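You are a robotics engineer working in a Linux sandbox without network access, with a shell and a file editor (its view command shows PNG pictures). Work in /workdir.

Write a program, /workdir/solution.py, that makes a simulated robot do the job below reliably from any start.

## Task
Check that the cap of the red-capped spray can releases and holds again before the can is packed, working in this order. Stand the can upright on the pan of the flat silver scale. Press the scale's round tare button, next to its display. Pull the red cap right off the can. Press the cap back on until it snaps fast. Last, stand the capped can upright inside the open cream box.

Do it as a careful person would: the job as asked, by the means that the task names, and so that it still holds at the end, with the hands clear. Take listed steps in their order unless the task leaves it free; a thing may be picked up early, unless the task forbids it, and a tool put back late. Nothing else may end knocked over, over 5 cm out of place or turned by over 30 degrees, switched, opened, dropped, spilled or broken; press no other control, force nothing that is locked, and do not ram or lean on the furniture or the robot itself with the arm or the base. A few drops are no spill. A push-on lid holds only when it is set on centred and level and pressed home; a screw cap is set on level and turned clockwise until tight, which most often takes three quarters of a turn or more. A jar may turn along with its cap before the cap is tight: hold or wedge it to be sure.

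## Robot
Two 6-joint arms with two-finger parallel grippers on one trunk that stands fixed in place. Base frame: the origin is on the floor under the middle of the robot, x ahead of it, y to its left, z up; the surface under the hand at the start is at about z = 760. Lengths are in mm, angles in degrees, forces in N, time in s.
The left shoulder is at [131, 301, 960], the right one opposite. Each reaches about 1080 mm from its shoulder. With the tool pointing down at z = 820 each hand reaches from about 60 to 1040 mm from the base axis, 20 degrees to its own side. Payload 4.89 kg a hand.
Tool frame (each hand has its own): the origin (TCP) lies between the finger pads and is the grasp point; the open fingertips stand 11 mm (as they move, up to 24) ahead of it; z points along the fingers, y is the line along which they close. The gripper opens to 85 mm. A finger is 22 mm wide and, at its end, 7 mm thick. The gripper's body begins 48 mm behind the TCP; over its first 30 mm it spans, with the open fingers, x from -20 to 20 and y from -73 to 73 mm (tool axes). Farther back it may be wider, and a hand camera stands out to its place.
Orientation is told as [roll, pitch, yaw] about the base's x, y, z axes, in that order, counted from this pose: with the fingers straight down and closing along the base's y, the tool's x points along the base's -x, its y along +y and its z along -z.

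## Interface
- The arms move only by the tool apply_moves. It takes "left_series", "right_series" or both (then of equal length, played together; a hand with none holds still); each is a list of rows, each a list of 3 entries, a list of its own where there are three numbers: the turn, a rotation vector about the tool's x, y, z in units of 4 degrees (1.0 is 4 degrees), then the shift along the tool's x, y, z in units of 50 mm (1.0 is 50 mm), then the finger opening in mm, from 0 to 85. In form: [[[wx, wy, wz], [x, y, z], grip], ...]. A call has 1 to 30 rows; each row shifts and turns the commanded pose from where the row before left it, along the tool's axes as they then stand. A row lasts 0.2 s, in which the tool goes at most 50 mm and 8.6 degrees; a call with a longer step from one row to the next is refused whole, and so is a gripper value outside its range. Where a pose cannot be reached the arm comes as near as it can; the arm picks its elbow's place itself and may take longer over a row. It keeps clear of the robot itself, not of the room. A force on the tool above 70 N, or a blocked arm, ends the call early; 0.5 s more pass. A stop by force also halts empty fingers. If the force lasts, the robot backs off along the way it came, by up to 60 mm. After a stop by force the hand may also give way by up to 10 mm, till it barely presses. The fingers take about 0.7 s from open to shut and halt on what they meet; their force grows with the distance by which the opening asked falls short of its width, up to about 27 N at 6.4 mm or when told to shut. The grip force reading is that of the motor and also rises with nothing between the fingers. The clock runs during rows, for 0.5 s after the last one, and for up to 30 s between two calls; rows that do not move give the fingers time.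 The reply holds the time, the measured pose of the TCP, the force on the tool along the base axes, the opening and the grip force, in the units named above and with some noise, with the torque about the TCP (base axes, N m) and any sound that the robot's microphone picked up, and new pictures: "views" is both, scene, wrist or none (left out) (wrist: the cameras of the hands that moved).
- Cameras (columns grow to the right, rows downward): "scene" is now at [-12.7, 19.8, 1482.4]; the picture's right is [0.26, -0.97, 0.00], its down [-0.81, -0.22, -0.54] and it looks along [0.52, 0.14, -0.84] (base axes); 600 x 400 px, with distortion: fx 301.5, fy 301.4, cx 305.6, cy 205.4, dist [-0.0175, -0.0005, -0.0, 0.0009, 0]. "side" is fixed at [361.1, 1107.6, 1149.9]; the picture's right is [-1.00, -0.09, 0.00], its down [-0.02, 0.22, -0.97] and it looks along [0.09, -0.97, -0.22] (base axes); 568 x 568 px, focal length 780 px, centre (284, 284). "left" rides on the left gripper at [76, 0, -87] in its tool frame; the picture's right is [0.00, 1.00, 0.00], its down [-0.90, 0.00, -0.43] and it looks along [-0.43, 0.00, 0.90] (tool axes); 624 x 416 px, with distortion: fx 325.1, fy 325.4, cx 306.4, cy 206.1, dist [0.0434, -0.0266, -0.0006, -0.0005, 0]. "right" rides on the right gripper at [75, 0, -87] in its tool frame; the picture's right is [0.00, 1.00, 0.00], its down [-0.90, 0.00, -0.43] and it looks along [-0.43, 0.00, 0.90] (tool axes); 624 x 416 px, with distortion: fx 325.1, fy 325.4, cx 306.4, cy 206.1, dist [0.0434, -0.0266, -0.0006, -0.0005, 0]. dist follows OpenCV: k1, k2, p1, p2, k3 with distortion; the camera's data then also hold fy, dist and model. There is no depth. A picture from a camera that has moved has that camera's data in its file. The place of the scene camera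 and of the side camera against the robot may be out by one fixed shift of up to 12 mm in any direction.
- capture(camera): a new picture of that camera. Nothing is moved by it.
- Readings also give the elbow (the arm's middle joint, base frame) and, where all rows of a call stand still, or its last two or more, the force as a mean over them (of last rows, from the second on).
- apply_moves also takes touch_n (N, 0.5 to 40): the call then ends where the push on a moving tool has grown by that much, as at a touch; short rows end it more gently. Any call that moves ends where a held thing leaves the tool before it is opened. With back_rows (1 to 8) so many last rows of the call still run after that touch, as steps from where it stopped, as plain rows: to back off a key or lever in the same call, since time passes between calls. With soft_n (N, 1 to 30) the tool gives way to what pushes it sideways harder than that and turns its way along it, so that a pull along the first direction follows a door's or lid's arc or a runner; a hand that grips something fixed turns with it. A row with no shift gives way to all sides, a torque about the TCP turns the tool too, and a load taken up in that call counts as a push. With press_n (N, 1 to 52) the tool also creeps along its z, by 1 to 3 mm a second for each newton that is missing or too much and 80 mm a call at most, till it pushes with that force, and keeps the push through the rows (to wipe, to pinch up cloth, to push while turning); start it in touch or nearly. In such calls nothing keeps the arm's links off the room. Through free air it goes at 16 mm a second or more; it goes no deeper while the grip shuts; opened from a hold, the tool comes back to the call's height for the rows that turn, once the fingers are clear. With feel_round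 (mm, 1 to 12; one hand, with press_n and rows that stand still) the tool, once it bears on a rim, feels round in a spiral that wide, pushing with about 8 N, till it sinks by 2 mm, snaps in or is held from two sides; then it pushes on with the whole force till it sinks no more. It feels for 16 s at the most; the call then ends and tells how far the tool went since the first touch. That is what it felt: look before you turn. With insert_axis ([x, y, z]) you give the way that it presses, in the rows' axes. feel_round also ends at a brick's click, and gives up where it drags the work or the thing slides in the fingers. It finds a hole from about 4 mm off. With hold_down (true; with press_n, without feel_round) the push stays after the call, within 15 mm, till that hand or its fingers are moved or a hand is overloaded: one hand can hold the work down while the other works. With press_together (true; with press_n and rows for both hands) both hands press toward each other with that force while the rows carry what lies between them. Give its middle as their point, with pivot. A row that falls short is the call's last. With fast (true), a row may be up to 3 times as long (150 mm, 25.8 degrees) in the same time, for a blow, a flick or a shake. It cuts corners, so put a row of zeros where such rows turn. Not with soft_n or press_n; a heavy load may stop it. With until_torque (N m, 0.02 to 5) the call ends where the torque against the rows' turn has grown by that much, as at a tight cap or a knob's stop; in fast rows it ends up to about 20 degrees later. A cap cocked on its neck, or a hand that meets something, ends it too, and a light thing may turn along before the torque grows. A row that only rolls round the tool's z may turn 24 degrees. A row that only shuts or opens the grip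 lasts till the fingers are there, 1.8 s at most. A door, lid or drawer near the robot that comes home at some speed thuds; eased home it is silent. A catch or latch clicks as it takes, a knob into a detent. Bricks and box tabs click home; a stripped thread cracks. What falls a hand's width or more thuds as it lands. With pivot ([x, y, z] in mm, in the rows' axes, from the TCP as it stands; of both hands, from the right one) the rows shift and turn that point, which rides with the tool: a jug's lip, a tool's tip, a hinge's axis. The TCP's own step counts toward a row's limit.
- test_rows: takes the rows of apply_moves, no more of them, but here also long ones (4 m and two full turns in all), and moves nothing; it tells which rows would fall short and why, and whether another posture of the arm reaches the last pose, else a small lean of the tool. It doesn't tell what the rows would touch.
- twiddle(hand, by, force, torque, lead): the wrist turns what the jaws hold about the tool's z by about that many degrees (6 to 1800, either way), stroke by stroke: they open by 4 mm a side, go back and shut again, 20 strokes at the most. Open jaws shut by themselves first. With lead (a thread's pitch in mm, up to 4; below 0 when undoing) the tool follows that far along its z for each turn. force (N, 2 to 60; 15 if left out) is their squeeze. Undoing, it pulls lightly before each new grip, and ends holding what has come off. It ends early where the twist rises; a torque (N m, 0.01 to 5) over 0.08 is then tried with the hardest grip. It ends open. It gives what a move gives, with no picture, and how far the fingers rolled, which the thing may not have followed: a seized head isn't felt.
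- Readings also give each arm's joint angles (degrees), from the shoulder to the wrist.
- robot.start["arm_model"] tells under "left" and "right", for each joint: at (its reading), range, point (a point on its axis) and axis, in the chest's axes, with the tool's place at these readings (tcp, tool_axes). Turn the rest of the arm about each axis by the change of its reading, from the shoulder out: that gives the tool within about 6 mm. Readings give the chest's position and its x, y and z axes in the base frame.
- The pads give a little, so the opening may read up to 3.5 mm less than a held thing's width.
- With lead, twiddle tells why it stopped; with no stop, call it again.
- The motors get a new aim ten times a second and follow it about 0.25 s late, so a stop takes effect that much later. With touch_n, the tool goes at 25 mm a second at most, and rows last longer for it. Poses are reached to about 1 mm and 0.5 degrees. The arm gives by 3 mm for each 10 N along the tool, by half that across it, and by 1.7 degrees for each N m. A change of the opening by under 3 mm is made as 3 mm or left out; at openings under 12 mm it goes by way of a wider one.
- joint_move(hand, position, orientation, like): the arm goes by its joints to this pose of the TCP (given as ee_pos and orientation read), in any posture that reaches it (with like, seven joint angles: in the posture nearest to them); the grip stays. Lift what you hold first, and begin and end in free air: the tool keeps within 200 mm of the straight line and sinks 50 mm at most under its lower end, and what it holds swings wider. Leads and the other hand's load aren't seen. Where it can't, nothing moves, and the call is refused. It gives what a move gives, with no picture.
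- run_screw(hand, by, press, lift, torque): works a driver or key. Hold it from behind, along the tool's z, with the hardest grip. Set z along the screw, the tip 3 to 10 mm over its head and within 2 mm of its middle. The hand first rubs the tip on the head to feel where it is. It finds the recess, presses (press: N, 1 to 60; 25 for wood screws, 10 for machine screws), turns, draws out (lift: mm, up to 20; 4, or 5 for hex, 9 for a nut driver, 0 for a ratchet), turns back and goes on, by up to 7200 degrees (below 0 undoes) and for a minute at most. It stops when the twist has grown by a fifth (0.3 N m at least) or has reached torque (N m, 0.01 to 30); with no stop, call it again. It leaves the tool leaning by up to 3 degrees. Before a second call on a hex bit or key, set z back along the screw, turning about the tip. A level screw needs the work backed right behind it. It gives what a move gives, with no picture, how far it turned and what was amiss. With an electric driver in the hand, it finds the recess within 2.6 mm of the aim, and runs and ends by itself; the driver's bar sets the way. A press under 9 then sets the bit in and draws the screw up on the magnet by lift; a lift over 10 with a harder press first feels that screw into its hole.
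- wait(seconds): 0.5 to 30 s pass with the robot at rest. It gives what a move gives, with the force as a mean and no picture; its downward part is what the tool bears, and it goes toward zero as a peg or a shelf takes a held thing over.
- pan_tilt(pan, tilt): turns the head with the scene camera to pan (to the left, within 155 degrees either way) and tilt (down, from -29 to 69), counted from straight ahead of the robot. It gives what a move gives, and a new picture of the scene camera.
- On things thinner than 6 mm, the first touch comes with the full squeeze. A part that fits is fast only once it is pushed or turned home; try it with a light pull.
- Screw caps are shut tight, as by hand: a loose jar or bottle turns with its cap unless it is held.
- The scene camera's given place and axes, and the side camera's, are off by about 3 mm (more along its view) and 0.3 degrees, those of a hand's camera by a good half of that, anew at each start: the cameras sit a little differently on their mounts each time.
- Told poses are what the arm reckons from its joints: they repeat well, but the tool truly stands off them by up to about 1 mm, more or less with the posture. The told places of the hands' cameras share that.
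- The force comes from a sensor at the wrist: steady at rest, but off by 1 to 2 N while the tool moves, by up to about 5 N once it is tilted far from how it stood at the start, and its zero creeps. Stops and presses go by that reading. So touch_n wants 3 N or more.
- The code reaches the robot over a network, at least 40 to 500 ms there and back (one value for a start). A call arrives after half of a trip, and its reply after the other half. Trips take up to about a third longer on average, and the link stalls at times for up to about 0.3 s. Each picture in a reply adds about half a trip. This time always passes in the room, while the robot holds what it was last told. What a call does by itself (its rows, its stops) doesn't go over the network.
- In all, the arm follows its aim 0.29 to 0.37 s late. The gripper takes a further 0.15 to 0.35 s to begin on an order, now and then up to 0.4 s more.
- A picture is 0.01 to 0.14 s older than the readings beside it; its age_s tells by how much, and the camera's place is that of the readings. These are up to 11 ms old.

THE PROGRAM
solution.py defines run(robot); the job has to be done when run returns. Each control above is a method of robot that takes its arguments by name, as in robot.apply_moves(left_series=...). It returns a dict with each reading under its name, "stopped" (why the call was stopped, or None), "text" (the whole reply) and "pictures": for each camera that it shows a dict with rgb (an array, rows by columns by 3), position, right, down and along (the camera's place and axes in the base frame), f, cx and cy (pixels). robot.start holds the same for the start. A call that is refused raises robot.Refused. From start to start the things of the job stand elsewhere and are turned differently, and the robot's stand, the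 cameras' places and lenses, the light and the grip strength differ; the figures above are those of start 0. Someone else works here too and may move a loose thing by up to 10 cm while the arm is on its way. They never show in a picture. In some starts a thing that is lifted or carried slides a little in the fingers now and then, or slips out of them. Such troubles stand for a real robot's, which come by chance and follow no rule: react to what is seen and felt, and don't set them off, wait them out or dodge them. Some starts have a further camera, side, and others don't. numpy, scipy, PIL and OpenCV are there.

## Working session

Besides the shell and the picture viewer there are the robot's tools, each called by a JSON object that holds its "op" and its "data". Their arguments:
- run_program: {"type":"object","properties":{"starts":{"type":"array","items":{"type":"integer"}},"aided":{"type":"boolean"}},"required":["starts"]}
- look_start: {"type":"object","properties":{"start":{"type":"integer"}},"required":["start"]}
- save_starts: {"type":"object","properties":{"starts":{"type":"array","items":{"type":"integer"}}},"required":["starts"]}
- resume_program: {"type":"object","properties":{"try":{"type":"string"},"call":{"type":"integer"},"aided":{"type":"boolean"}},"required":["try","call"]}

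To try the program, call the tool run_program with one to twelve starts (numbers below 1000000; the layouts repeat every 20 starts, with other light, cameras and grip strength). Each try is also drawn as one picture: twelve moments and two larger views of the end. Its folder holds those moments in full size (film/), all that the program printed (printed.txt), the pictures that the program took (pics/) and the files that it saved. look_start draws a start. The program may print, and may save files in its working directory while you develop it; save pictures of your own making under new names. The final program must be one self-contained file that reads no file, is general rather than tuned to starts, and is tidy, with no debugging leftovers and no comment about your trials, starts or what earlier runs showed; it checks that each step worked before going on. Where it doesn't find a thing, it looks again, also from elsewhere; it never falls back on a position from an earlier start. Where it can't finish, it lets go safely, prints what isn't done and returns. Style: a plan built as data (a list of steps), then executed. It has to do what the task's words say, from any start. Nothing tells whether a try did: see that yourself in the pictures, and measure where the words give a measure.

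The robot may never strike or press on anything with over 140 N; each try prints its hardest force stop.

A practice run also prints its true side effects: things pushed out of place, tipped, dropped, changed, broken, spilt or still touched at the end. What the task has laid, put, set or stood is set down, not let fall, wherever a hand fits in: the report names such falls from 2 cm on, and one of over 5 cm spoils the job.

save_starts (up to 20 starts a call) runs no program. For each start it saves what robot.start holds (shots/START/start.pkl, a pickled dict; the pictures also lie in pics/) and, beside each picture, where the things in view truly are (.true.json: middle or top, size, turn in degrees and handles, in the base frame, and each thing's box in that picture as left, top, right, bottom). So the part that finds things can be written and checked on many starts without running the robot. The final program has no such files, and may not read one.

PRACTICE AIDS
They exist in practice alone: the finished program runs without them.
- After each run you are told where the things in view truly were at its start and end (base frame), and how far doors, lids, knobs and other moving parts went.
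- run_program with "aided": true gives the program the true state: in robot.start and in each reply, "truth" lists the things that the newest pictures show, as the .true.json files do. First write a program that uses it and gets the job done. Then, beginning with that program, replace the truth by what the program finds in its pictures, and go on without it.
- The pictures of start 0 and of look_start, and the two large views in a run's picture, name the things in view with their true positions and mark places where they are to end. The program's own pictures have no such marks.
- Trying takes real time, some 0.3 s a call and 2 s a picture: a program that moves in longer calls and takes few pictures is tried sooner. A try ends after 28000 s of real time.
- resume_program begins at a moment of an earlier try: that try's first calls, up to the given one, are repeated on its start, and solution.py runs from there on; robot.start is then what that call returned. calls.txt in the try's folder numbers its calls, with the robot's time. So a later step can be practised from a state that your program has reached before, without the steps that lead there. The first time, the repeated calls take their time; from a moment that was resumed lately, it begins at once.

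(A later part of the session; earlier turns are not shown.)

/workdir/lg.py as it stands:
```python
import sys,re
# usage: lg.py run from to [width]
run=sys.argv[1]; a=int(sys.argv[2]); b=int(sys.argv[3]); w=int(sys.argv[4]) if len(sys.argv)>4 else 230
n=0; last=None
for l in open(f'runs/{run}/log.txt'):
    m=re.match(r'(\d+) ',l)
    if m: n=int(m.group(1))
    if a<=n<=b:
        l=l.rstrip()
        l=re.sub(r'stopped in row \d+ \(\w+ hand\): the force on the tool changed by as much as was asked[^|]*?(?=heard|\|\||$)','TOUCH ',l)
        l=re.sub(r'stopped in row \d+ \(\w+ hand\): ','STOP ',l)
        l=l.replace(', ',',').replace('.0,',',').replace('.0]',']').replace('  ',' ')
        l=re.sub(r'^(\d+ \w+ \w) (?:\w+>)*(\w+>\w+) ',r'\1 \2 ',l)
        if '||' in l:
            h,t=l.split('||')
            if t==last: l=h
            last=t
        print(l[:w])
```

{"op": "run_program", "data": {"starts": [2,4,6,7], "aided": true}}

```text
start 2: the program ran to its end; ended at 638 s after 292 calls; force stops 0; side effects: lubricant was dropped, not set down; penetrating oil can was let fall 22 cm into its place; picture: runs/016_start2/film.png
truly, at the start (base frame, mm): penetrating oil can middle [426.0, -62.0, 841.0], turned 4.0 degrees; kitchen scale pan top [518.0, 270.0, 778.0], turned -90.0 degrees; kitchen scale tare button middle [414.0, 215.0, 779.0], slid to -0.0 (shut 0.0, open 2.0); A-marked box top [531.0, -390.0, 763.0], turned 98.0 degrees; A-marked box rear latch middle [511.0, -251.0, 911.0], turned to 165.0 degrees (shut 0.0, open 165.0); grey latch tongue middle [509.0, -241.0, 904.0], turned to 0.0 degrees (shut 0.0, open 20.0); lid middle [426.0, -62.0, 913.0], turned 4.0 degrees; A-marked box middle [531.0, -390.0, 848.0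], turned 98.0 degrees; kitchen scale middle [500.0, 270.0, 769.0], turned -90.0 degrees; A-marked box front latch middle [551.0, -529.0, 911.0], turned to 165.0 degrees (shut 0.0, open 165.0); grey latch tongue middle [553.0, -539.0, 904.0], turned to 0.0 degrees (shut 0.0, open 20.0); grey strap end middle [877.0, -156.0, 771.0], turned to -0.0 degrees (shut 0.0, open 33.0); loading pin middle [840.0, 270.0, 855.0], turned -70.0 degrees; A-marked box lid handle middle [912.0, -176.0, 771.0], slid to -0.0 (shut 0.0, open 22.0); A-marked box lid middle [912.0, -176.0, 768.0], turned -30.0 degrees; collar grip middle [831.0, -433.0, 775.0], turned to -0.0 degrees (shut 0.0, open 40.0)
truly, at the end (base frame, mm): penetrating oil can middle [532.0, -391.0, 844.0], turned -61.0 degrees; kitchen scale pan top [518.0, 270.0, 778.0], turned -90.0 degrees; kitchen scale tare button middle [414.0, 215.0, 779.0], slid to -0.0 (shut 0.0, open 2.0); A-marked box front latch middle [552.0, -531.0, 911.0], turned to 165.0 degrees (shut 0.0, open 165.0); grey latch tongue middle [554.0, -541.0, 904.0], turned to 0.0 degrees (shut 0.0, open 20.0); lid middle [532.0, -391.0, 916.0], turned -93.0 degrees; A-marked box middle [532.0, -392.0, 848.0], turned 98.0 degrees; A-marked box rear latch middle [511.0, -253.0, 911.0], turned to 165.0 degrees (shut 0.0, open 165.0); grey latch tongue middle [510.0, -243.0, 904.0], turned to 0.0 degrees (shut 0.0, open 20.0)
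truly, parts that move: kitchen scale tare button slides from 0 (shut) to 2 (open) mm: -0 at the start, -0 to 1.4 on the way, -0 at the end; A-marked box rear latch turns from 0 (shut) to 165 (open) degrees: 165 at the start, 165 to 165 on the way, 165 at the end; grey latch tongue turns from 0 (shut) to 20 (open) degrees: 0 at the start, 0 to 0 on the way, 0 at the end; A-marked box front latch turns from 0 (shut) to 165 (open) degrees: 165 at the start, 165 to 165 on the way, 165 at the end; grey latch tongue turns from 0 (shut) to 20 (open) degrees: 0 at the start, 0 to 0 on the way, 0 at the end; grey strap end turns from 0 (shut) to 33 (open) degrees: -0 at the start, -0 to -0 on the way, -0 at the end; A-marked box lid handle slides from 0 (shut) to 22 (open) mm: -0 at the start, -0 to -0 on the way, -0 at the end; collar grip turns from 0 (shut) to 40 (open) degrees: -0 at the start, -0 to -0 on the way, -0 at the end
press the cap back on: dropped on purpose
stand the can in the box: the can's weight did not come with its cap
stand the can in the box: dropped on purpose
Done: the capped can stands in the box.

start 4: the program ran to its end; ended at 329 s after 154 calls; force stops 0; side effects: none; picture: runs/016_start4/film.png
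truly, at the start (base frame, mm): penetrating oil can middle [330.0, 68.0, 841.0], turned 92.0 degrees; kitchen scale pan top [568.0, 320.0, 778.0], turned -90.0 degrees; kitchen scale tare button middle [464.0, 265.0, 779.0], slid to -0.0 (shut 0.0, open 2.0); A-marked box top [523.0, -148.0, 763.0], turned -85.0 degrees; A-marked box front latch middle [510.0, -8.0, 911.0], turned to 165.0 degrees (shut 0.0, open 165.0); grey latch tongue middle [509.0, 2.0, 904.0], turned to 0.0 degrees (shut 0.0, open 20.0); lid middle [330.0, 68.0, 913.0], turned 92.0 degrees; kitchen scale middle [550.0, 320.0, 769.0], turned -90.0 degrees; A-marked box middle [523.0, -148.0, 848.0], turned -85.0 degrees; A-marked box rear latch middle [536.0, -288.0, 911.0], turned to 165.0 degrees (shut 0.0, open 165.0); grey latch tongue middle [537.0, -298.0, 904.0], turned to 0.0 degrees (shut 0.0, open 20.0); loading pin middle [890.0, 320.0, 855.0], turned -70.0 degrees
truly, at the end (base frame, mm): penetrating oil can middle [567.0, 319.0, 859.0], turned 145.0 degrees; kitchen scale pan top [568.0, 320.0, 778.0], turned -90.0 degrees; kitchen scale tare button middle [464.0, 265.0, 779.0], slid to -0.0 (shut 0.0, open 2.0); lid middle [564.0, 298.0, 931.0], turned 79.0 degrees; kitchen scale middle [550.0, 320.0, 769.0], turned -90.0 degrees; grey latch tongue middle [537.0, -298.0, 904.0], turned to 0.0 degrees (shut 0.0, open 20.0); A-marked box rear latch middle [536.0, -288.0, 911.0], turned to 165.0 degrees (shut 0.0, open 165.0); loading pin middle [890.0, 320.0, 855.0], turned -70.0 degrees; 1.25 kg weight plate middle [928.0, 597.0, 785.0], turned 5.0 degrees; 2.5 kg weight plate middle [930.0, 600.0, 769.0], turned -65.0 degrees
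truly, parts that move: kitchen scale tare button slides from 0 (shut) to 2 (open) mm: -0 at the start, -0 to 1.5 on the way, -0 at the end; A-marked box front latch turns from 0 (shut) to 165 (open) degrees: 165 at the start, 165 to 165 on the way, 165 at the end; grey latch tongue turns from 0 (shut) to 20 (open) degrees: 0 at the start, 0 to 0 on the way, 0 at the end; A-marked box rear latch turns from 0 (shut) to 165 (open) degrees: 165 at the start, 165 to 165 on the way, 165 at the end; grey latch tongue turns from 0 (shut) to 20 (open) degrees: 0 at the start, 0 to 0 on the way, 0 at the end; grey latch tongue turns from 0 (shut) to 20 (open) degrees: 0 at the start, 0 to 0 on the way, 0 at the end; grey strap end turns from 0 (shut) to 33 (open) degrees: -0 at the start, -0 to -0 on the way, -0 at the end
press the cap back on: dropped on purpose
press the cap back on: the right hand fell short of its aim
press the cap back on: the right hand fell short of its aim
press the cap back on: the right hand fell short of its aim
press the cap back on: the right hand fell short of its aim
press the cap back on: the right hand fell short of its aim
press the cap back on: the right hand fell short of its aim
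press the cap back on: the right hand fell short of its aim
press the cap back on: the right hand fell short of its aim
press the cap back on: the right hand fell short of its aim
Not done: press the cap back on; stand the can in the box

start 6: the program ran to its end; ended at 819 s after 404 calls; force stops 0; side effects: none; picture: runs/016_start6/film.png
truly, at the start (base frame, mm): penetrating oil can middle [350.0, -168.0, 841.0], turned 2.0 degrees; kitchen scale pan top [568.0, 220.0, 778.0], turned -90.0 degrees; kitchen scale tare button middle [464.0, 165.0, 779.0], slid to -0.0 (shut 0.0, open 2.0); A-marked box top [545.0, -383.0, 763.0], turned -29.0 degrees; A-marked box front latch middle [421.0, -316.0, 911.0], turned to 165.0 degrees (shut 0.0, open 165.0); grey latch tongue middle [413.0, -311.0, 904.0], turned to 0.0 degrees (shut 0.0, open 20.0); A-marked box rear latch middle [668.0, -450.0, 911.0], turned to 165.0 degrees (shut 0.0, open 165.0); grey latch tongue middle [677.0, -455.0, 904.0], turned to 0.0 degrees (shut 0.0, open 20.0); A-marked box middle [545.0, -383.0, 848.0], turned -29.0 degrees; kitchen scale middle [550.0, 220.0, 769.0], turned -90.0 degrees; lid middle [350.0, -168.0, 913.0], turned 2.0 degrees; loading pin middle [890.0, 220.0, 855.0], turned -70.0 degrees
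truly, at the end (base frame, mm): penetrating oil can middle [544.0, -384.0, 844.0], turned 154.0 degrees; kitchen scale pan top [568.0, 220.0, 778.0], turned -90.0 degrees; kitchen scale tare button middle [464.0, 165.0, 779.0], slid to -0.0 (shut 0.0, open 2.0); lid middle [544.0, -384.0, 916.0], turned 13.0 degrees; A-marked box front latch middle [419.0, -315.0, 911.0], turned to 165.0 degrees (shut 0.0, open 165.0); grey latch tongue middle [410.0, -311.0, 904.0], turned to 0.0 degrees (shut 0.0, open 20.0); A-marked box rear latch middle [666.0, -449.0, 911.0], turned to 165.0 degrees (shut 0.0, open 165.0); grey latch tongue middle [675.0, -454.0, 904.0], turned to 0.0 degrees (shut 0.0, open 20.0); A-marked box middle [542.0, -382.0, 848.0], turned -28.0 degrees
truly, parts that move: kitchen scale tare button slides from 0 (shut) to 2 (open) mm: -0 at the start, -0 to 1.3 on the way, -0 at the end; A-marked box front latch turns from 0 (shut) to 165 (open) degrees: 165 at the start, 165 to 165 on the way, 165 at the end; grey latch tongue turns from 0 (shut) to 20 (open) degrees: 0 at the start, 0 to 0 on the way, 0 at the end; A-marked box rear latch turns from 0 (shut) to 165 (open) degrees: 165 at the start, 165 to 165 on the way, 165 at the end; grey latch tongue turns from 0 (shut) to 20 (open) degrees: 0 at the start, 0 to 0 on the way, 0 at the end; grey latch tongue turns from 0 (shut) to 20 (open) degrees: 0 at the start, 0 to 0 on the way, 0 at the end; grey strap end turns from 0 (shut) to 33 (open) degrees: -0 at the start, -0 to -0 on the way, -0 at the end; grey latch tongue turns from 0 (shut) to 20 (open) degrees: 0 at the start, 0 to 0 on the way, 0 at the end
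press the cap back on: dropped on purpose
stand the can in the box: the can's weight did not come with its cap
stand the can in the box: dropped on purpose
stand the can in the box: the right hand met something on its way down
stand the can in the box: the right hand met something on its way down
stand the can in the box: the right hand met something on its way down
stand the can in the box: the right hand met something on its way down
Done: the capped can stands in the box.

start 7: the program ran to its end; ended at 409 s after 198 calls; force stops 0; side effects: lubricant was dropped, not set down; penetrating oil can was let fall 20 cm into its place; picture: runs/016_start7/film.png
truly, at the start (base frame, mm): penetrating oil can middle [429.0, -51.0, 841.0], turned -145.0 degrees; kitchen scale pan top [518.0, 270.0, 778.0], turned -90.0 degrees; kitchen scale tare button middle [414.0, 215.0, 779.0], slid to -0.0 (shut 0.0, open 2.0); A-marked box top [523.0, -299.0, 763.0], turned 83.0 degrees; A-marked box rear latch middle [540.0, -160.0, 911.0], turned to 165.0 degrees (shut 0.0, open 165.0); grey latch tongue middle [542.0, -150.0, 904.0], turned to 0.0 degrees (shut 0.0, open 20.0); A-marked box middle [523.0, -299.0, 848.0], turned 83.0 degrees; lid middle [429.0, -51.0, 913.0], turned -145.0 degrees; grey latch tongue middle [504.0, -448.0, 904.0], turned to 0.0 degrees (shut 0.0, open 20.0); kitchen scale middle [500.0, 270.0, 769.0], turned -90.0 degrees; loading pin middle [840.0, 270.0, 855.0], turned -70.0 degrees
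truly, at the end (base frame, mm): penetrating oil can middle [520.0, -298.0, 844.0], turned 65.0 degrees; kitchen scale pan top [518.0, 270.0, 778.0], turned -90.0 degrees; kitchen scale tare button middle [414.0, 215.0, 779.0], slid to -0.0 (shut 0.0, open 2.0); A-marked box front latch middle [503.0, -438.0, 911.0], turned to 165.0 degrees (shut 0.0, open 165.0); grey latch tongue middle [502.0, -447.0, 904.0], turned to 0.0 degrees (shut 0.0, open 20.0); lid middle [520.0, -298.0, 916.0], turned 71.0 degrees; A-marked box middle [517.0, -298.0, 848.0], turned 84.0 degrees
truly, parts that move: kitchen scale tare button slides from 0 (shut) to 2 (open) mm: -0 at the start, -0 to 1.5 on the way, -0 at the end; A-marked box rear latch turns from 0 (shut) to 165 (open) degrees: 165 at the start, 165 to 165 on the way, 165 at the end; grey latch tongue turns from 0 (shut) to 20 (open) degrees: 0 at the start, 0 to 0 on the way, 0 at the end; grey latch tongue turns from 0 (shut) to 20 (open) degrees: 0 at the start, 0 to 0 on the way, 0 at the end; grey latch tongue turns from 0 (shut) to 20 (open) degrees: 0 at the start, 0 to 0 on the way, 0 at the end; A-marked box front latch turns from 0 (shut) to 165 (open) degrees: 165 at the start, 165 to 165 on the way, 165 at the end; grey strap end turns from 0 (shut) to 33 (open) degrees: -0 at the start, -0 to -0 on the way, -0 at the end; grey latch tongue turns from 0 (shut) to 20 (open) degrees: 0 at the start, 0 to 0 on the way, 0 at the end
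press the cap back on: dropped on purpose
stand the can in the box: dropped on purpose
Done: the capped can stands in the box.
```

```bash
cd /workdir && python3 ev.py 016 | cut -c1-700; n=$(grep -B1 "FAULT box" runs/016_start7/log.txt | head -1 | cut -d' ' -f1); python3 lg.py 016_start7 160 198 170 | grep -v "test\|park\|look_at\|refine"
```

```text
016_start2 calls 292 OK boxes {'[532.0, -392.0]', '[531.0, -390.0]'} [63] FAULT cap [518.0, 272.0, 1011.0] 56 0; [67] press the cap back on: dropped on purpose; [132] r gap 57.3->64.8; [182] stand the can in the box: the can's weight did not come with its cap; [254] FAULT box [525.0, -397.0, 1137.0] 297 31; [257] stand the can in the box: dropped on purpose
016_start4 calls 154 FAIL boxes  [65] FAULT cap [577.0, 337.0, 1011.0] 56 15; [69] press the cap back on: dropped on purpose; [130] press the cap back on: the right hand fell short of its aim; [132] press the cap back on: the right hand fell short of its aim; [134] press the cap back on: the right hand fell short of its aim; [136] press the cap back on: the right hand fell short of its aim; [138] press the cap back on: the right hand fell short of its aim; [140] press the cap back on: the right hand fell short of its aim; [142] press the cap back on: the right hand fell short of its aim; [144] press the cap back on: the right
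016_start6 calls 404 OK boxes {'[543.0, -382.0]', '[545.0, -383.0]', '[542.0, -382.0]'} [65] FAULT cap [567.0, 206.0, 1011.0] 52 0; [69] press the cap back on: dropped on purpose; [180] r gap 56.7->65.1; [228] r gap 64.4->56.3; [229] r gap 56.3->64.8; [231] stand the can in the box: the can's weight did not come with its cap; [259] r gap 64.8->56.3; [263] r gap 56.3->64.8; [302] FAULT box [547.0, -374.0, 1137.0] 128 10; [305] stand the can in the box: dropped on purpose; [320] stand the can in the box: the right hand met something on its way down; [336] stand the can in the box: the right hand met something on its way down; [352] stand the can in the box: the right hand met somet
016_start7 calls 198 OK boxes {'[523.0, -299.0]', '[517.0, -298.0]'} [63] FAULT cap [519.0, 270.0, 1011.0] 56 0; [67] press the cap back on: dropped on purpose; [160] FAULT box [513.0, -300.0, 1138.0] 234 17; [163] stand the can in the box: dropped on purpose
160 appl r check_load>picture t337 [526.5,-296,1136.8] [0.1,-0.3,-6.8] F [-0.5,0,-3.2] g 65.1 39.8 || can [524,-295,1067] 1 lid [523,-296,1139] 1 box [523,-299] 83.0
   = find_box Flat(524.6,-297.5,82.9 s0.71)
!! FAULT box [513,-300,1138] 234 17
161 appl r lift_into_box>hold_at t343 [512.6,-300.2,1138.5] [-0.3,-17.2,-126.4] F [-0.4,-0.8,-4.3] g 65.1 39.3 || can [502,-315,1071] 18 lid [515,-297,1140] 18 box [523,-
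162 appl r hold_at>set_fingers t345 [512.7,-300.2,1138.5] [-0.3,-17.2,-126.3] F [-0.6,-0.5,-0.9] g 71.9 0.0 heard: thud || can [470,-370,845] 1 lid [471,-372,917] 1 box [
163 appl r hold_at>set_fingers t347 [512.8,-300.2,1138.4] [-0.3,-17.2,-126.3] F [-0.3,-0.8,-1.1] g 0.0 32.8 || can [469,-369,844] 0 lid [469,-369,916] 0 box [517,-298] 84
!! stand the can in the box: dropped on purpose
164 wait r regroup t349 [512.8,-300.2,1138.4] [-0.3,-17.2,-126.3] F [-0.3,-0.4,-1.1] g 0.0 33.1 
   = find_box Flat(521.4,-295.9,84.4 s0.83)
   = find_can Can[469.5,-366.9,920.6] ax[0.01,-0.01,1] [[0.96,0.4],[0.97,0.44]]
175 appl r grasp>travel t367 [471.2,-366.5,1030] [0.4,5.1,37.6] F [-0.7,0.1,-0.2] g 85.1 0.1 
176 appl r grasp>travel t368 [470.8,-367.6,988.2] [-0.3,5.1,37.4] F [-0.7,-0.4,-0.6] g 85.1 0.0 
177 appl r confirm_can>picture t369 [470.6,-367.5,988.3] [-0.3,5.1,37.4] F [-0.6,-0.7,-0.4] g 85.1 0.0 
178 appl r fetch>grasp t373 [470.8,-367.6,912.9] [0.1,4.8,37.4] F [-0.5,0.3,0] g 85.1 0.0 
179 appl r confirm_can>picture t374 [470.7,-367.6,912.9] [0.1,4.8,37.4] F [-0.8,0.1,-0.1] g 85.1 0.1 
180 appl r take>set_fingers t377 [470.8,-367.6,913.1] [0.1,4.8,37.4] F [-0.9,0.2,3.1] g 64.9 41.0 
181 appl r take>picture t378 [470.8,-367.6,913.1] [0.1,4.8,37.4] F [-1.1,-0.2,2.7] g 64.9 40.9 
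182 appl r fetch>lift t381 [470.5,-366.9,977.1] [-0.1,5.1,37.4] F [0.1,0.1,-4.1] g 64.9 40.7 || can [469,-369,908] 0 lid [469,-368,981] 0 box [517,-298] 84.0
183 appl r check_load>picture t382 [470.6,-366.9,977] [-0.2,5.1,37.4] F [-0.3,0,-4.1] g 64.9 40.8 || can [469,-369,908] 0 lid [469,-368,980] 0 box [517,-298] 84.0
184 appl r pack>hold_at t385 [521.2,-296,963.3] [0.1,4.9,37.4] F [-0.6,-0.5,-3.5] g 64.9 40.0 || can [519,-297,895] 0 lid [520,-297,967] 0 box [517,-298] 84.0
185 appl r set_down>hold_at t387 [521.6,-295.9,925.5] [0.1,4.9,37.4] F [-0.3,0.3,-3.4] g 64.9 40.3 || can [520,-297,857] 0 lid [520,-297,929] 0 box [517,-298] 84.0
186 appl r set_down>hold_at t390 [521.5,-296,913.2] [0.1,4.8,37.3] F [-0.6,-0.2,-3.3] g 64.9 40.5 TOUCH || can [520,-298,844] 0 lid [520,-298,916] 0 box [517,-298] 84.0
187 appl r check_load>picture t391 [521.5,-296,913.2] [0.1,4.8,37.3] F [-0.7,-0.3,-3.4] g 64.9 40.0 
188 appl r set_down>set_fingers t393 [521.5,-296,913.3] [-0.3,4.4,37.3] F [-0.5,-0.3,-0.4] g 85.1 0.1 
189 appl r set_down>withdraw t394 [521.9,-296.4,1029.9] [0.1,4.8,37.3] F [-0.4,0.1,-0.4] g 85.1 0.0 
   = find_can Can[520.5,-296,920.3] ax[-0.02,-0,1] [[0.96,0.73],[0.96,0.73]]
   = find_box Flat(520.9,-295.5,84.4 s0.99)
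!! Done: the capped can stands in the box.
```

```bash
cd /workdir && python3 lg.py 016_start4 108 140 190 | grep -v "test\|park\|look_at"; grep -n "weight did not" -B8 runs/016_start2/log.txt | sed 's/, /,/g; s/\.0\b//g' | cut -c1-230
```

```text
108 appl r top_of_cap>withdraw t224 [562.7,118.3,1029.9] [-0.1,0.1,46.8] F [0.2,-0.2,-0.6] g 0.0 16.0 || can [567,319,859] 0 lid [561,119,783] 0 box [523,-148] -85.0
111 appl l hold_body>travel t233 [600.8,445,1029.7] [-2,84.9,73] F [-0.6,0.7,0.3] g 84.8 0.0 
112 appl l hold_body>travel t235 [598.5,444.1,871.8] [3.2,85.2,78.1] F [-0.7,0.7,0.2] g 84.8 0.1 
113 appl l take_cap>hold_body t241 [567.1,319.7,860] [-2.1,84.9,72.9] F [0.7,0.7,0.4] g 84.8 0.1 
114 appl l take>set_fingers t243 [567.2,319.7,860] [-2,84.9,72.9] F [0.7,0.8,1.8] g 65.7 20.1 
115 appl l take>picture t244 [567.1,319.7,860] [-2.2,84.9,72.8] F [1.2,1.2,0.1] g 65.7 19.8 
   = refine_can xy Can[566.8,319.4,756.6] ax[-0,-0,1] [[0,0]]
117 appl r grasp>travel t251 [560.8,118,1028.9] [-0.2,0.3,47.1] F [-0.4,-0.4,0] g 85.1 0.0 
118 appl r grasp>travel t253 [563.9,118.2,861.2] [0,-0.3,47.1] F [-0.1,0,0.4] g 85.1 0.1 
119 appl r confirm_can>picture t254 [563.8,118.2,861.2] [0,-0.4,47.1] F [0.1,-0.4,0.3] g 85.1 0.0 
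   = refine_can xy Can[561.9,116.8,783] ax[0,0,1] [[0.82,0]]
120 appl r take_cap>grasp t258 [562.5,117.3,786.4] [0.3,0,46.7] F [0.1,-0.7,-0.1] g 85.1 0.1 
121 appl r confirm_can>picture t259 [562.5,117.3,786.3] [0.3,0,46.7] F [0.2,-0.5,0.1] g 85.1 0.0 
   = refine_can xy Can[562.2,117,783] ax[0,0,1] [[0.67,0]]
122 appl r take>set_fingers t262 [562.7,117.5,787.1] [0.1,0.2,46.7] F [0.2,-0.5,0.2] g 60.1 19.2 || can [567,319,859] 0 lid [563,118,783] 0 box [523,-148] -85.0
123 appl r take>picture t263 [562.6,117.5,787.1] [0.1,0.2,46.7] F [0.3,-0.7,2.3] g 60.1 19.0 || can [567,319,859] 0 lid [562,118,783] 0 box [523,-148] -85.0
   = refine_can xy Can[562.6,117.5,781.5] ax[0,-0,1] [[0.86,0]]
124 appl r press_cap>pull_cap t265 [562.4,117.4,789.5] [0,0.2,46.7] F [0,-0.3,-0.7] g 59.7 19.2 || can [567,319,859] 0 lid [562,118,785] 0 box [523,-148] -85.0
125 appl r press_cap>pull_cap t266 [562.4,117.4,793.4] [0,0.2,46.7] F [0,-0.7,-0.7] g 59.7 18.6 || can [567,319,859] 0 lid [562,118,789] 0 box [523,-148] -85.0
126 appl r press_cap>pull_cap t268 [562.4,117.3,796.4] [0.1,-1.4,46.7] F [-0.1,-0.4,-0.9] g 59.7 19.0 || can [567,319,859] 0 lid [562,118,792] 2 box [523,-148] -85.0
127 appl r press_cap>pull_cap t269 [562.8,117.4,800.2] [-0.1,1.5,46.7] F [-0.2,-0.8,-0.9] g 59.7 19.1 || can [567,319,859] 0 lid [562,117,796] 1 box [523,-148] -85.0
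128 appl r press_cap>pull_cap t276 [563.2,117.1,1010.6] [0.3,1.8,46.7] F [-0.1,-0.2,-0.9] g 59.7 18.4 || can [567,319,859] 0 lid [563,117,1006] 2 box [523,-148] -85.0
129 appl l pull_cap>picture t277 [567.1,319.7,860] [-1.9,84.9,73.1] F [0.4,0.9,-0.2] g 65.7 19.9 
130 appl r settle_cap>hold_at t280 [565.6,289.4,1014] [0,0,54.3] F [-0.3,-0.6,-0.3] g 59.7 18.3 || can [567,319,859] 0 lid [565,289,1010] 0 box [523,-148] -85.0
!! press the cap back on: the right hand fell short of its aim
131 wait r regroup t283 [565.7,289.3,1014.3] [0,0,54.3] F [-0.4,-0.9,-0.2] g 59.7 18.8 
132 appl r settle_cap>hold_at t284 [564.8,291.4,1013.9] [-0.1,-0.1,54.8] F [-0.2,-0.6,-0.2] g 59.7 18.7 || can [567,319,859] 0 lid [565,291,1009] 0 box [523,-148] -85.0
!! press the cap back on: the right hand fell short of its aim
133 wait r regroup t286 [565,291.3,1014.1] [-0.1,-0.1,54.8] F [-0.3,-0.6,-0.4] g 59.7 18.6 || can [567,319,859] 0 lid [565,291,1010] 0 box [523,-148] -85.0
134 appl r settle_cap>hold_at t287 [564.5,292.9,1013.6] [-0.1,-0.2,54.8] F [0,-0.9,-0.4] g 59.7 18.4 || can [567,319,859] 0 lid [564,293,1009] 0 box [523,-148] -85.0
!! press the cap back on: the right hand fell short of its aim
135 wait r regroup t290 [564.6,292.7,1013.6] [-0.1,-0.2,54.8] F [0.1,-0.6,-0.8] g 59.7 18.5 
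136 appl r settle_cap>hold_at t291 [563.8,294.6,1013.1] [-0.1,-0.5,54.8] F [-0.3,-0.8,-0.8] g 59.7 18.9 || can [567,319,859] 0 lid [564,295,1009] 1 box [523,-148] -85.0
!! press the cap back on: the right hand fell short of its aim
137 wait r regroup t294 [564,294.2,1013.1] [-0.1,-0.4,54.8] F [-0.3,-0.9,-0.7] g 59.7 18.9 || can [567,319,859] 0 lid [564,294,1009] 1 box [523,-148] -85.0
138 appl r settle_cap>hold_at t295 [563.6,295.8,1013.1] [-0.1,-0.6,54.8] F [-0.3,-0.9,-0.7] g 59.7 18.9 || can [567,319,859] 0 lid [563,296,1009] 1 box [523,-148] -85.0
!! press the cap back on: the right hand fell short of its aim
139 wait r regroup t297 [563.6,296.1,1013.1] [-0.1,-0.7,54.8] F [-0.2,-0.9,-0.9] g 59.7 19.0 
140 appl r settle_cap>hold_at t298 [563.5,296.7,1013] [-0.1,-0.7,54.8] F [0.4,-1.4,-0.1] g 59.7 18.4 || can [567,319,859] 0 lid [563,297,1008] 1 box [523,-148] -85.0
!! press the cap back on: the right hand fell short of its aim
222-177 appl r pack>fetch>grasp>take>picture t391 [516.4,268.3,928.5] [-0.1,0,56.4] F [-0.2,-0.5,-0.8] g 64.8 42.6  || can [517,269,859] 0 lid [517,269,932] 0 box [531,-390] 98
223-     = refine_can xy Can[516.3,268.2,927.2] ax[-0,0,1] [[0.87,0]]
224-178 appl r pack>fetch>lift t394 [516.1,268.6,977.6] [-0.1,0,56.4] F [-0.7,0.3,-1.3] g 64.8 42  || can [517,269,859] 0 lid [517,269,981] 0 box [531,-390] 98
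225-179 appl r pack>fetch>lift>check_grip>check_load>picture t395 [516.1,268.7,977.5] [-0.1,0,56.4] F [-0.6,0,-0.8] g 64.8 42.2  || can [517,269,859] 0 lid [517,269,981] 0 box [531,-390] 98
226-     = refine_can xy Can[516,268.6,975.9] ax[-0,0,1] [[0.83,0]]
227-180 appl r pack>let_go t400 [516.2,268.4,928.1] [-0.2,0,56.4] F [-0.4,-0.3,0.7] g 64.8 42.7 stopped in row 19 (right hand): the force on the tool changed by as much as was asked; the commanded pose now lies on the row's line,a
228-181 appl r pack>let_go>set_fingers t402 [516.2,268.4,928.1] [-0.1,0,56.9] F [-0.7,-0.5,-0.6] g 85.3 0  || can [517,269,859] 0 lid [517,269,932] 0 box [531,-390] 98
229-182 appl r pack>let_go>withdraw t403 [515.8,268.8,1029.8] [0.2,0,56.5] F [-0.2,-0.1,-1.2] g 85.3 0  || can [517,269,859] 0 lid [517,269,932] 0 box [531,-390] 98
230:!! stand the can in the box: the can's weight did not come with its cap
```

```bash
cd /workdir && python3 lg.py 016_start2 128 166 190 | grep -v "test\|park\|look_at"
```

```text
128 appl r settle_cap>hold_at t292 [518.5,268.1,1014.3] [0.3,0,56] F [-0.6,-0.2,-1.1] g 57.3 40.7 || can [517,268,859] 0 lid [519,270,1010] 0 box [531,-390] 98.0
129 appl r press_cap>settle_cap t293 [518.8,267.9,1014.4] [0.3,0,56] F [-0.6,-0.1,-0.8] g 57.3 40.9 || can [517,268,859] 0 lid [520,269,1010] 0 box [531,-390] 98.0
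130 appl r settle_cap>hold_at t295 [517.6,268.2,979.9] [-0.3,0.3,56.5] F [-0.1,-0.2,-0.9] g 57.3 41.1 || can [517,268,859] 0 lid [519,270,976] 0 box [531,-390] 98.0
131 appl r check_load>picture t297 [517.7,268.2,979.9] [-0.3,0.3,56.5] F [0,0.2,-0.4] g 57.3 40.6 
   = refine_can xy Can[517.4,267.6,976.8] ax[-0,0.01,1] [[0.91,0]]
132 appl r settle_cap>hold_at t299 [517.7,268.4,948.2] [0.3,0.1,56.5] F [-0.4,0,-0.8] g 64.8 43.1 || can [517,268,859] 0 lid [518,270,946] 0 box [531,-390] 98.0
133 appl r settle_cap>hold_at t303 [516.9,267.7,934.5] [-0.1,0.1,56.5] F [-0.7,-1.2,0.2] g 64.8 42.9 TOUCH || can [518,268,859] 0 lid [518,269,932] 0 box [531,-390] 98.0
134 appl r press_cap>settle_cap t304 [516.8,267.5,934.4] [-0.1,0,56.5] F [-0.9,-1.5,2.3] g 64.8 43.0 || can [517,268,859] 0 lid [518,269,932] 0 box [531,-390] 98.0
135 appl r press_cap>settle_cap t306 [516.8,267.3,934.3] [-0.1,-0.1,56.5] F [-1.2,-1.5,5.8] g 64.8 43.1 
136 appl r push_with_fingertips>set_fingers t308 [516.8,267.3,934.4] [-0.1,0,56.5] F [0.3,0.1,-0.3] g 85.3 0.0 
137 appl r press_cap>push_with_fingertips t310 [517.7,266.9,993.9] [-0.1,0,56.5] F [0,-0.1,-1.1] g 85.3 0.0 
138 appl r push_with_fingertips>set_fingers t312 [517.7,267,993.9] [-0.1,0,56.5] F [-0.4,-0.3,-1] g 0.0 33.6 || can [518,268,859] 0 lid [518,269,932] 0 box [531,-390] 98.0
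139 appl r press_cap>push_with_fingertips t316 [517.6,267.1,978.7] [-0.1,0,56.5] F [-0.1,-0.8,0.4] g 0.0 32.9 TOUCH || can [517,268,859] 0 lid [518,269,932] 0 box [531,-390] 98.0
140 appl r push_with_fingertips>push_home t318 [517.6,267,978.5] [0.3,0.1,56.5] F [-0.6,-0.9,4.8] g 0.0 33.2 
141 appl r push_with_fingertips>push_home t319 [517.7,267.1,978.3] [0.3,0,56.5] F [-1.3,-1.3,10.4] g 0.0 33.0 
142 appl r push_with_fingertips>push_home t321 [517.5,267,977.3] [0.3,0,56.5] F [-2,-3.1,14.3] g 0.0 33.1 heard: snap || can [518,268,859] 0 lid [518,268,931] 0 box [531,-390] 98.0
143 appl r push_with_fingertips>push_home t322 [517.4,267,977.6] [0.4,0.2,56.5] F [-0.6,-0.4,0.6] g 0.0 32.9 
144 appl r press_cap>push_with_fingertips t324 [517.6,267.8,996.7] [-0.1,0,56.5] F [-0.1,-0.4,-1.1] g 0.0 33.1 
146 appl r travel>withdraw t328 [517.5,266.9,1030.7] [-0.1,0,56.5] F [-0.8,-0.1,-1.4] g 0.0 32.6 
147 appl r grasp>travel t330 [517,268,1029.5] [-0.1,0,56.2] F [-0.1,0.1,-1] g 85.3 0.1 
148 appl r grasp>travel t331 [516.8,267.3,1003.3] [-0.1,0,56.2] F [0.2,0,-0.6] g 85.3 0.1 
149 appl r confirm_can>picture t332 [516.8,267.3,1003.3] [-0.1,0,56.2] F [0.1,-0.1,-0.5] g 85.3 0.1 
   = refine_can xy Can[515.5,266.9,930.9] ax[0,0,1] [[0.91,0]]
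150 appl r push_with_fingertips>grasp t336 [517.4,267.6,927.5] [0.4,0.2,56.7] F [-0.6,-0.2,-0.7] g 85.3 0.1 
151 appl r confirm_can>picture t338 [517.5,267.6,927.6] [0.4,0.2,56.7] F [-0.7,-0.3,-1.1] g 85.3 0.0 
   = refine_can xy Can[515.1,266,930.9] ax[0,0,1] [[0.92,0]]
152 appl r take>set_fingers t340 [517.3,267.6,927.8] [0.4,0.2,56.7] F [-0.8,-0.1,-1] g 64.8 42.9 
153 appl r take>picture t342 [517.3,267.6,927.8] [0.4,0.2,56.7] F [-0.3,-0.5,-0.7] g 64.8 42.4 
   = refine_can xy Can[517.3,267.5,925.6] ax[0.01,-0,1] [[0.82,0]]
154 appl r press_cap>cap_holds t344 [517.3,267.7,928] [0.4,0.3,56.7] F [0,0.4,-3.2] g 64.8 42.7 
155 appl r press_cap>set_fingers t347 [517.4,267.9,928.3] [0.4,0.3,56.7] F [-0.7,-0.3,-0.9] g 85.3 0.2 heard: pop || can [518,268,859] 0 lid [518,268,932] 0 box [531,-390] 98.0
156 appl r press_cap>withdraw t349 [517,267,1029.7] [-0.1,-0.2,56.2] F [-0.1,0.3,-1.3] g 85.3 0.0 || can [517,268,859] 0 lid [518,268,932] 0 box [531,-390] 98.0
157 appl l press_cap>set_fingers t350 [517.4,268.8,860.2] [-0.3,85,74.8] F [-0.6,2.7,0.5] g 85.3 0.0 
158 appl l press_cap>withdraw t353 [550.9,392.7,871.9] [-0.3,85,74.8] F [-1,2.9,0.4] g 85.3 0.1 
159 appl l press_cap>withdraw t355 [551.1,392.8,1030.2] [-0.5,84.8,74.6] F [-0.8,2.9,0.5] g 85.3 0.0 
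   = find_box Flat(530.3,-390.4,98.2 s0.96)
```

```bash
cd /workdir && python3 lg.py 016_start6 302 404 190 | grep -v "test\|park\|look_at\|regroup\|find_box\|picture"
```

```text
   = refine_can xy Can[544.6,-381.5,1135.1] ax[-0,-0.01,1] [[0.87,0]]
!! FAULT box [547,-374,1137] 128 10
303 appl r lift_into_box>hold_at t650 [547.3,-373.9,1136.6] [0.2,-10.2,128.1] F [-0.2,-0.6,-3.2] g 64.8 39.2 || can [540,-365,1068] 10 lid [548,-375,1139] 10 box [545,-383] -29.0
304 appl r hold_at>set_fingers t652 [547.4,-373.9,1136.4] [0.2,-10.2,128.6] F [0,-0.3,-0.5] g 72.8 0.0 heard: thud || can [498,-310,844] 0 lid [498,-310,916] 0 box [543,-382] -28.0
305 appl r hold_at>set_fingers t654 [547.4,-373.9,1136.5] [0.2,-10.2,128.6] F [-0.2,-0.5,0] g 0.0 32.2 
!! stand the can in the box: dropped on purpose
   = find_can Can[497.3,-309.1,915.9] ax[-0.02,-0.01,1] [[0.9,0.62],[0.96,0.38]]
   = refine_can xy Can[498,-308.5,916] ax[0,0,1] [[0.89,0.59],[0.94,0.36]]
317 appl r grasp>travel t675 [497.9,-308.9,1030.8] [0,-15.3,89.2] F [-0.2,-0.8,-0.3] g 85.0 0.0 
318 appl r grasp>travel t676 [497.5,-308.6,987.8] [0.1,-14.8,89.2] F [-0.5,0.2,-0.1] g 85.0 0.1 
   = refine_can xy Can[496.5,-307.4,916] ax[0,0,1] [[0.85,0.66]]
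320 appl r fetch>grasp t681 [498.4,-308.8,939.2] [0.2,-14.8,89.2] F [0.4,-0.7,-1.6] g 85.0 0.0 TOUCH || can [497,-310,844] 0 lid [497,-310,916] 0 box [543,-382] -28.0
!! stand the can in the box: the right hand met something on its way down
   = find_can Can[497.2,-308.9,915.7] ax[-0.02,-0,1] [[0.95,0.6],[0.96,0.35]]
   = refine_can xy Can[497.8,-308.5,916] ax[0,0,1] [[0.94,0.55],[0.95,0.34]]
333 appl r grasp>travel t701 [498.3,-309,1030.1] [-0.1,-14.8,89.1] F [-0.3,-0.4,-0.5] g 85.0 0.0 
334 appl r grasp>travel t702 [497.7,-308.5,988] [-0.1,-14.8,89.6] F [0.1,0,-0.7] g 85.0 0.1 
   = refine_can xy Can[496.2,-307.4,916] ax[0,0,1] [[0.86,0.66]]
336 appl r fetch>grasp t707 [498.2,-308.7,938.8] [0.4,-15.4,89.5] F [1.1,-1.7,-1.1] g 85.0 0.0 TOUCH 
!! stand the can in the box: the right hand met something on its way down
   = find_can Can[497.2,-309,915.8] ax[-0.02,-0,1] [[0.95,0.56],[0.96,0.35]]
   = refine_can xy Can[497.7,-308.7,916] ax[0,0,1] [[0.95,0.49],[0.95,0.34]]
349 appl r grasp>travel t727 [497.7,-308.9,1029.4] [0.2,-9.8,89.3] F [0,-0.9,-0.9] g 85.0 0.1 
350 appl r grasp>travel t728 [497.6,-308.9,987.4] [0.3,-9.9,89.2] F [-0.1,-0.5,-0.3] g 85.0 0.1 
   = refine_can xy Can[496.5,-307.5,916] ax[0,0,1] [[0.84,0.58]]
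352 appl r fetch>grasp t732 [498.1,-308.8,939.9] [-0.2,-10.2,89.3] F [0.4,-1.1,-1] g 85.0 0.2 TOUCH || can [497,-310,844] 0 lid [497,-310,916] 0 box [542,-382] -28.0
!! stand the can in the box: the right hand met something on its way down
   = find_can Can[497.4,-308.9,915.4] ax[-0.01,-0.01,1] [[0.95,0.63],[0.96,0.35]]
   = refine_can xy Can[497.8,-308.5,916] ax[0,0,1] [[0.93,0.59],[0.95,0.34]]
365 appl r grasp>travel t752 [498.6,-307.9,1030.5] [0.2,-15,89.3] F [-0.5,-0.6,-0.8] g 85.0 0.0 
366 appl r grasp>travel t754 [497,-308.3,987.4] [0,-15.1,89.3] F [0,-0.3,-1.1] g 85.0 0.1 
   = refine_can xy Can[496.3,-307.3,916] ax[0,0,1] [[0.85,0.65]]
368 appl r fetch>grasp t758 [498.2,-309,939.4] [0,-15.1,89.3] F [0.3,-0.1,-1.3] g 85.0 0.1 TOUCH 
!! stand the can in the box: the right hand met something on its way down
   = find_can Can[497.1,-308.9,915.7] ax[-0.02,-0,1] [[0.95,0.63],[0.96,0.35]]
   = refine_can xy Can[497.7,-308.5,916] ax[0,0,1] [[0.94,0.57],[0.94,0.34]]
381 appl r grasp>travel t778 [498.7,-308.3,1030.1] [0.4,4.9,-75.6] F [-0.6,0.2,0.1] g 85.0 0.1 
382 appl r grasp>travel t780 [497,-308.1,988.6] [0,5.2,-75.5] F [-0.6,0.2,0.8] g 85.0 0.1 
   = refine_can xy Can[497.2,-309.9,916] ax[0,0,1] [[0.96,0.31]]
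384 appl r fetch>grasp t785 [497.4,-308.5,912.8] [0,5.2,-76] F [-0.3,-0.3,-0.2] g 85.0 0.1 
   = refine_can xy Can[497.3,-308.9,916] ax[0,0,1] [[0.97,0.3]]
386 appl r take>set_fingers t788 [497.5,-308.4,913.2] [0,5.1,-76] F [0,0.1,0] g 66.1 39.6 || can [498,-310,844] 0 lid [498,-310,916] 0 box [542,-382] -28.0
   = refine_can xy Can[497.5,-308.5,919.4] ax[-0,0,1] [[0.94,0]]
388 appl r fetch>lift t792 [497.6,-308.6,977.6] [0,5.1,-75.5] F [0,-0.2,-3.4] g 66.1 39.5 || can [498,-310,909] 0 lid [498,-310,981] 0 box [542,-382] -28.0
   = refine_can xy Can[497.6,-308.7,982.1] ax[-0,0,1] [[0.93,0]]
390 appl r pack>hold_at t796 [544.3,-382.8,964.5] [0,5.1,-75.5] F [-0.6,0.6,-3.7] g 66.1 39.4 || can [545,-384,895] 0 lid [545,-384,968] 0 box [542,-382] -28.0
391 appl r set_down>hold_at t798 [543.3,-382.3,924.2] [-0.1,5.2,-76] F [-0.4,0.6,-3.2] g 66.1 39.4 || can [544,-384,855] 0 lid [544,-384,927] 0 box [542,-382] -28.0
392 appl r set_down>hold_at t800 [543.4,-382.4,913.3] [-0.1,5.2,-76] F [-0.1,0.1,-2.7] g 66.1 38.9 TOUCH || can [544,-384,844] 0 lid [544,-384,916] 0 box [542,-382] -28.0
   = refine_can xy Can[543.4,-382.5,918.8] ax[0,-0,1] [[0.93,0]]
394 appl r set_down>set_fingers t803 [543.5,-382.4,913.4] [-0.1,5.2,-75.5] F [0.3,-0.2,0.6] g 85.0 0.0 
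395 appl r set_down>withdraw t805 [542.9,-381.7,1029.6] [0.4,5,-76] F [-0.1,0.2,-0.5] g 85.0 0.1 
   = find_can Can[543.7,-382.9,915.8] ax[-0.02,-0,1] [[0.96,0.64],[0.96,0.69]]
   = refine_can xy Can[545.2,-382.8,916] ax[0,0,1] [[0.91,0.62],[0.92,0.66]]
!! Done: the capped can stands in the box.
```

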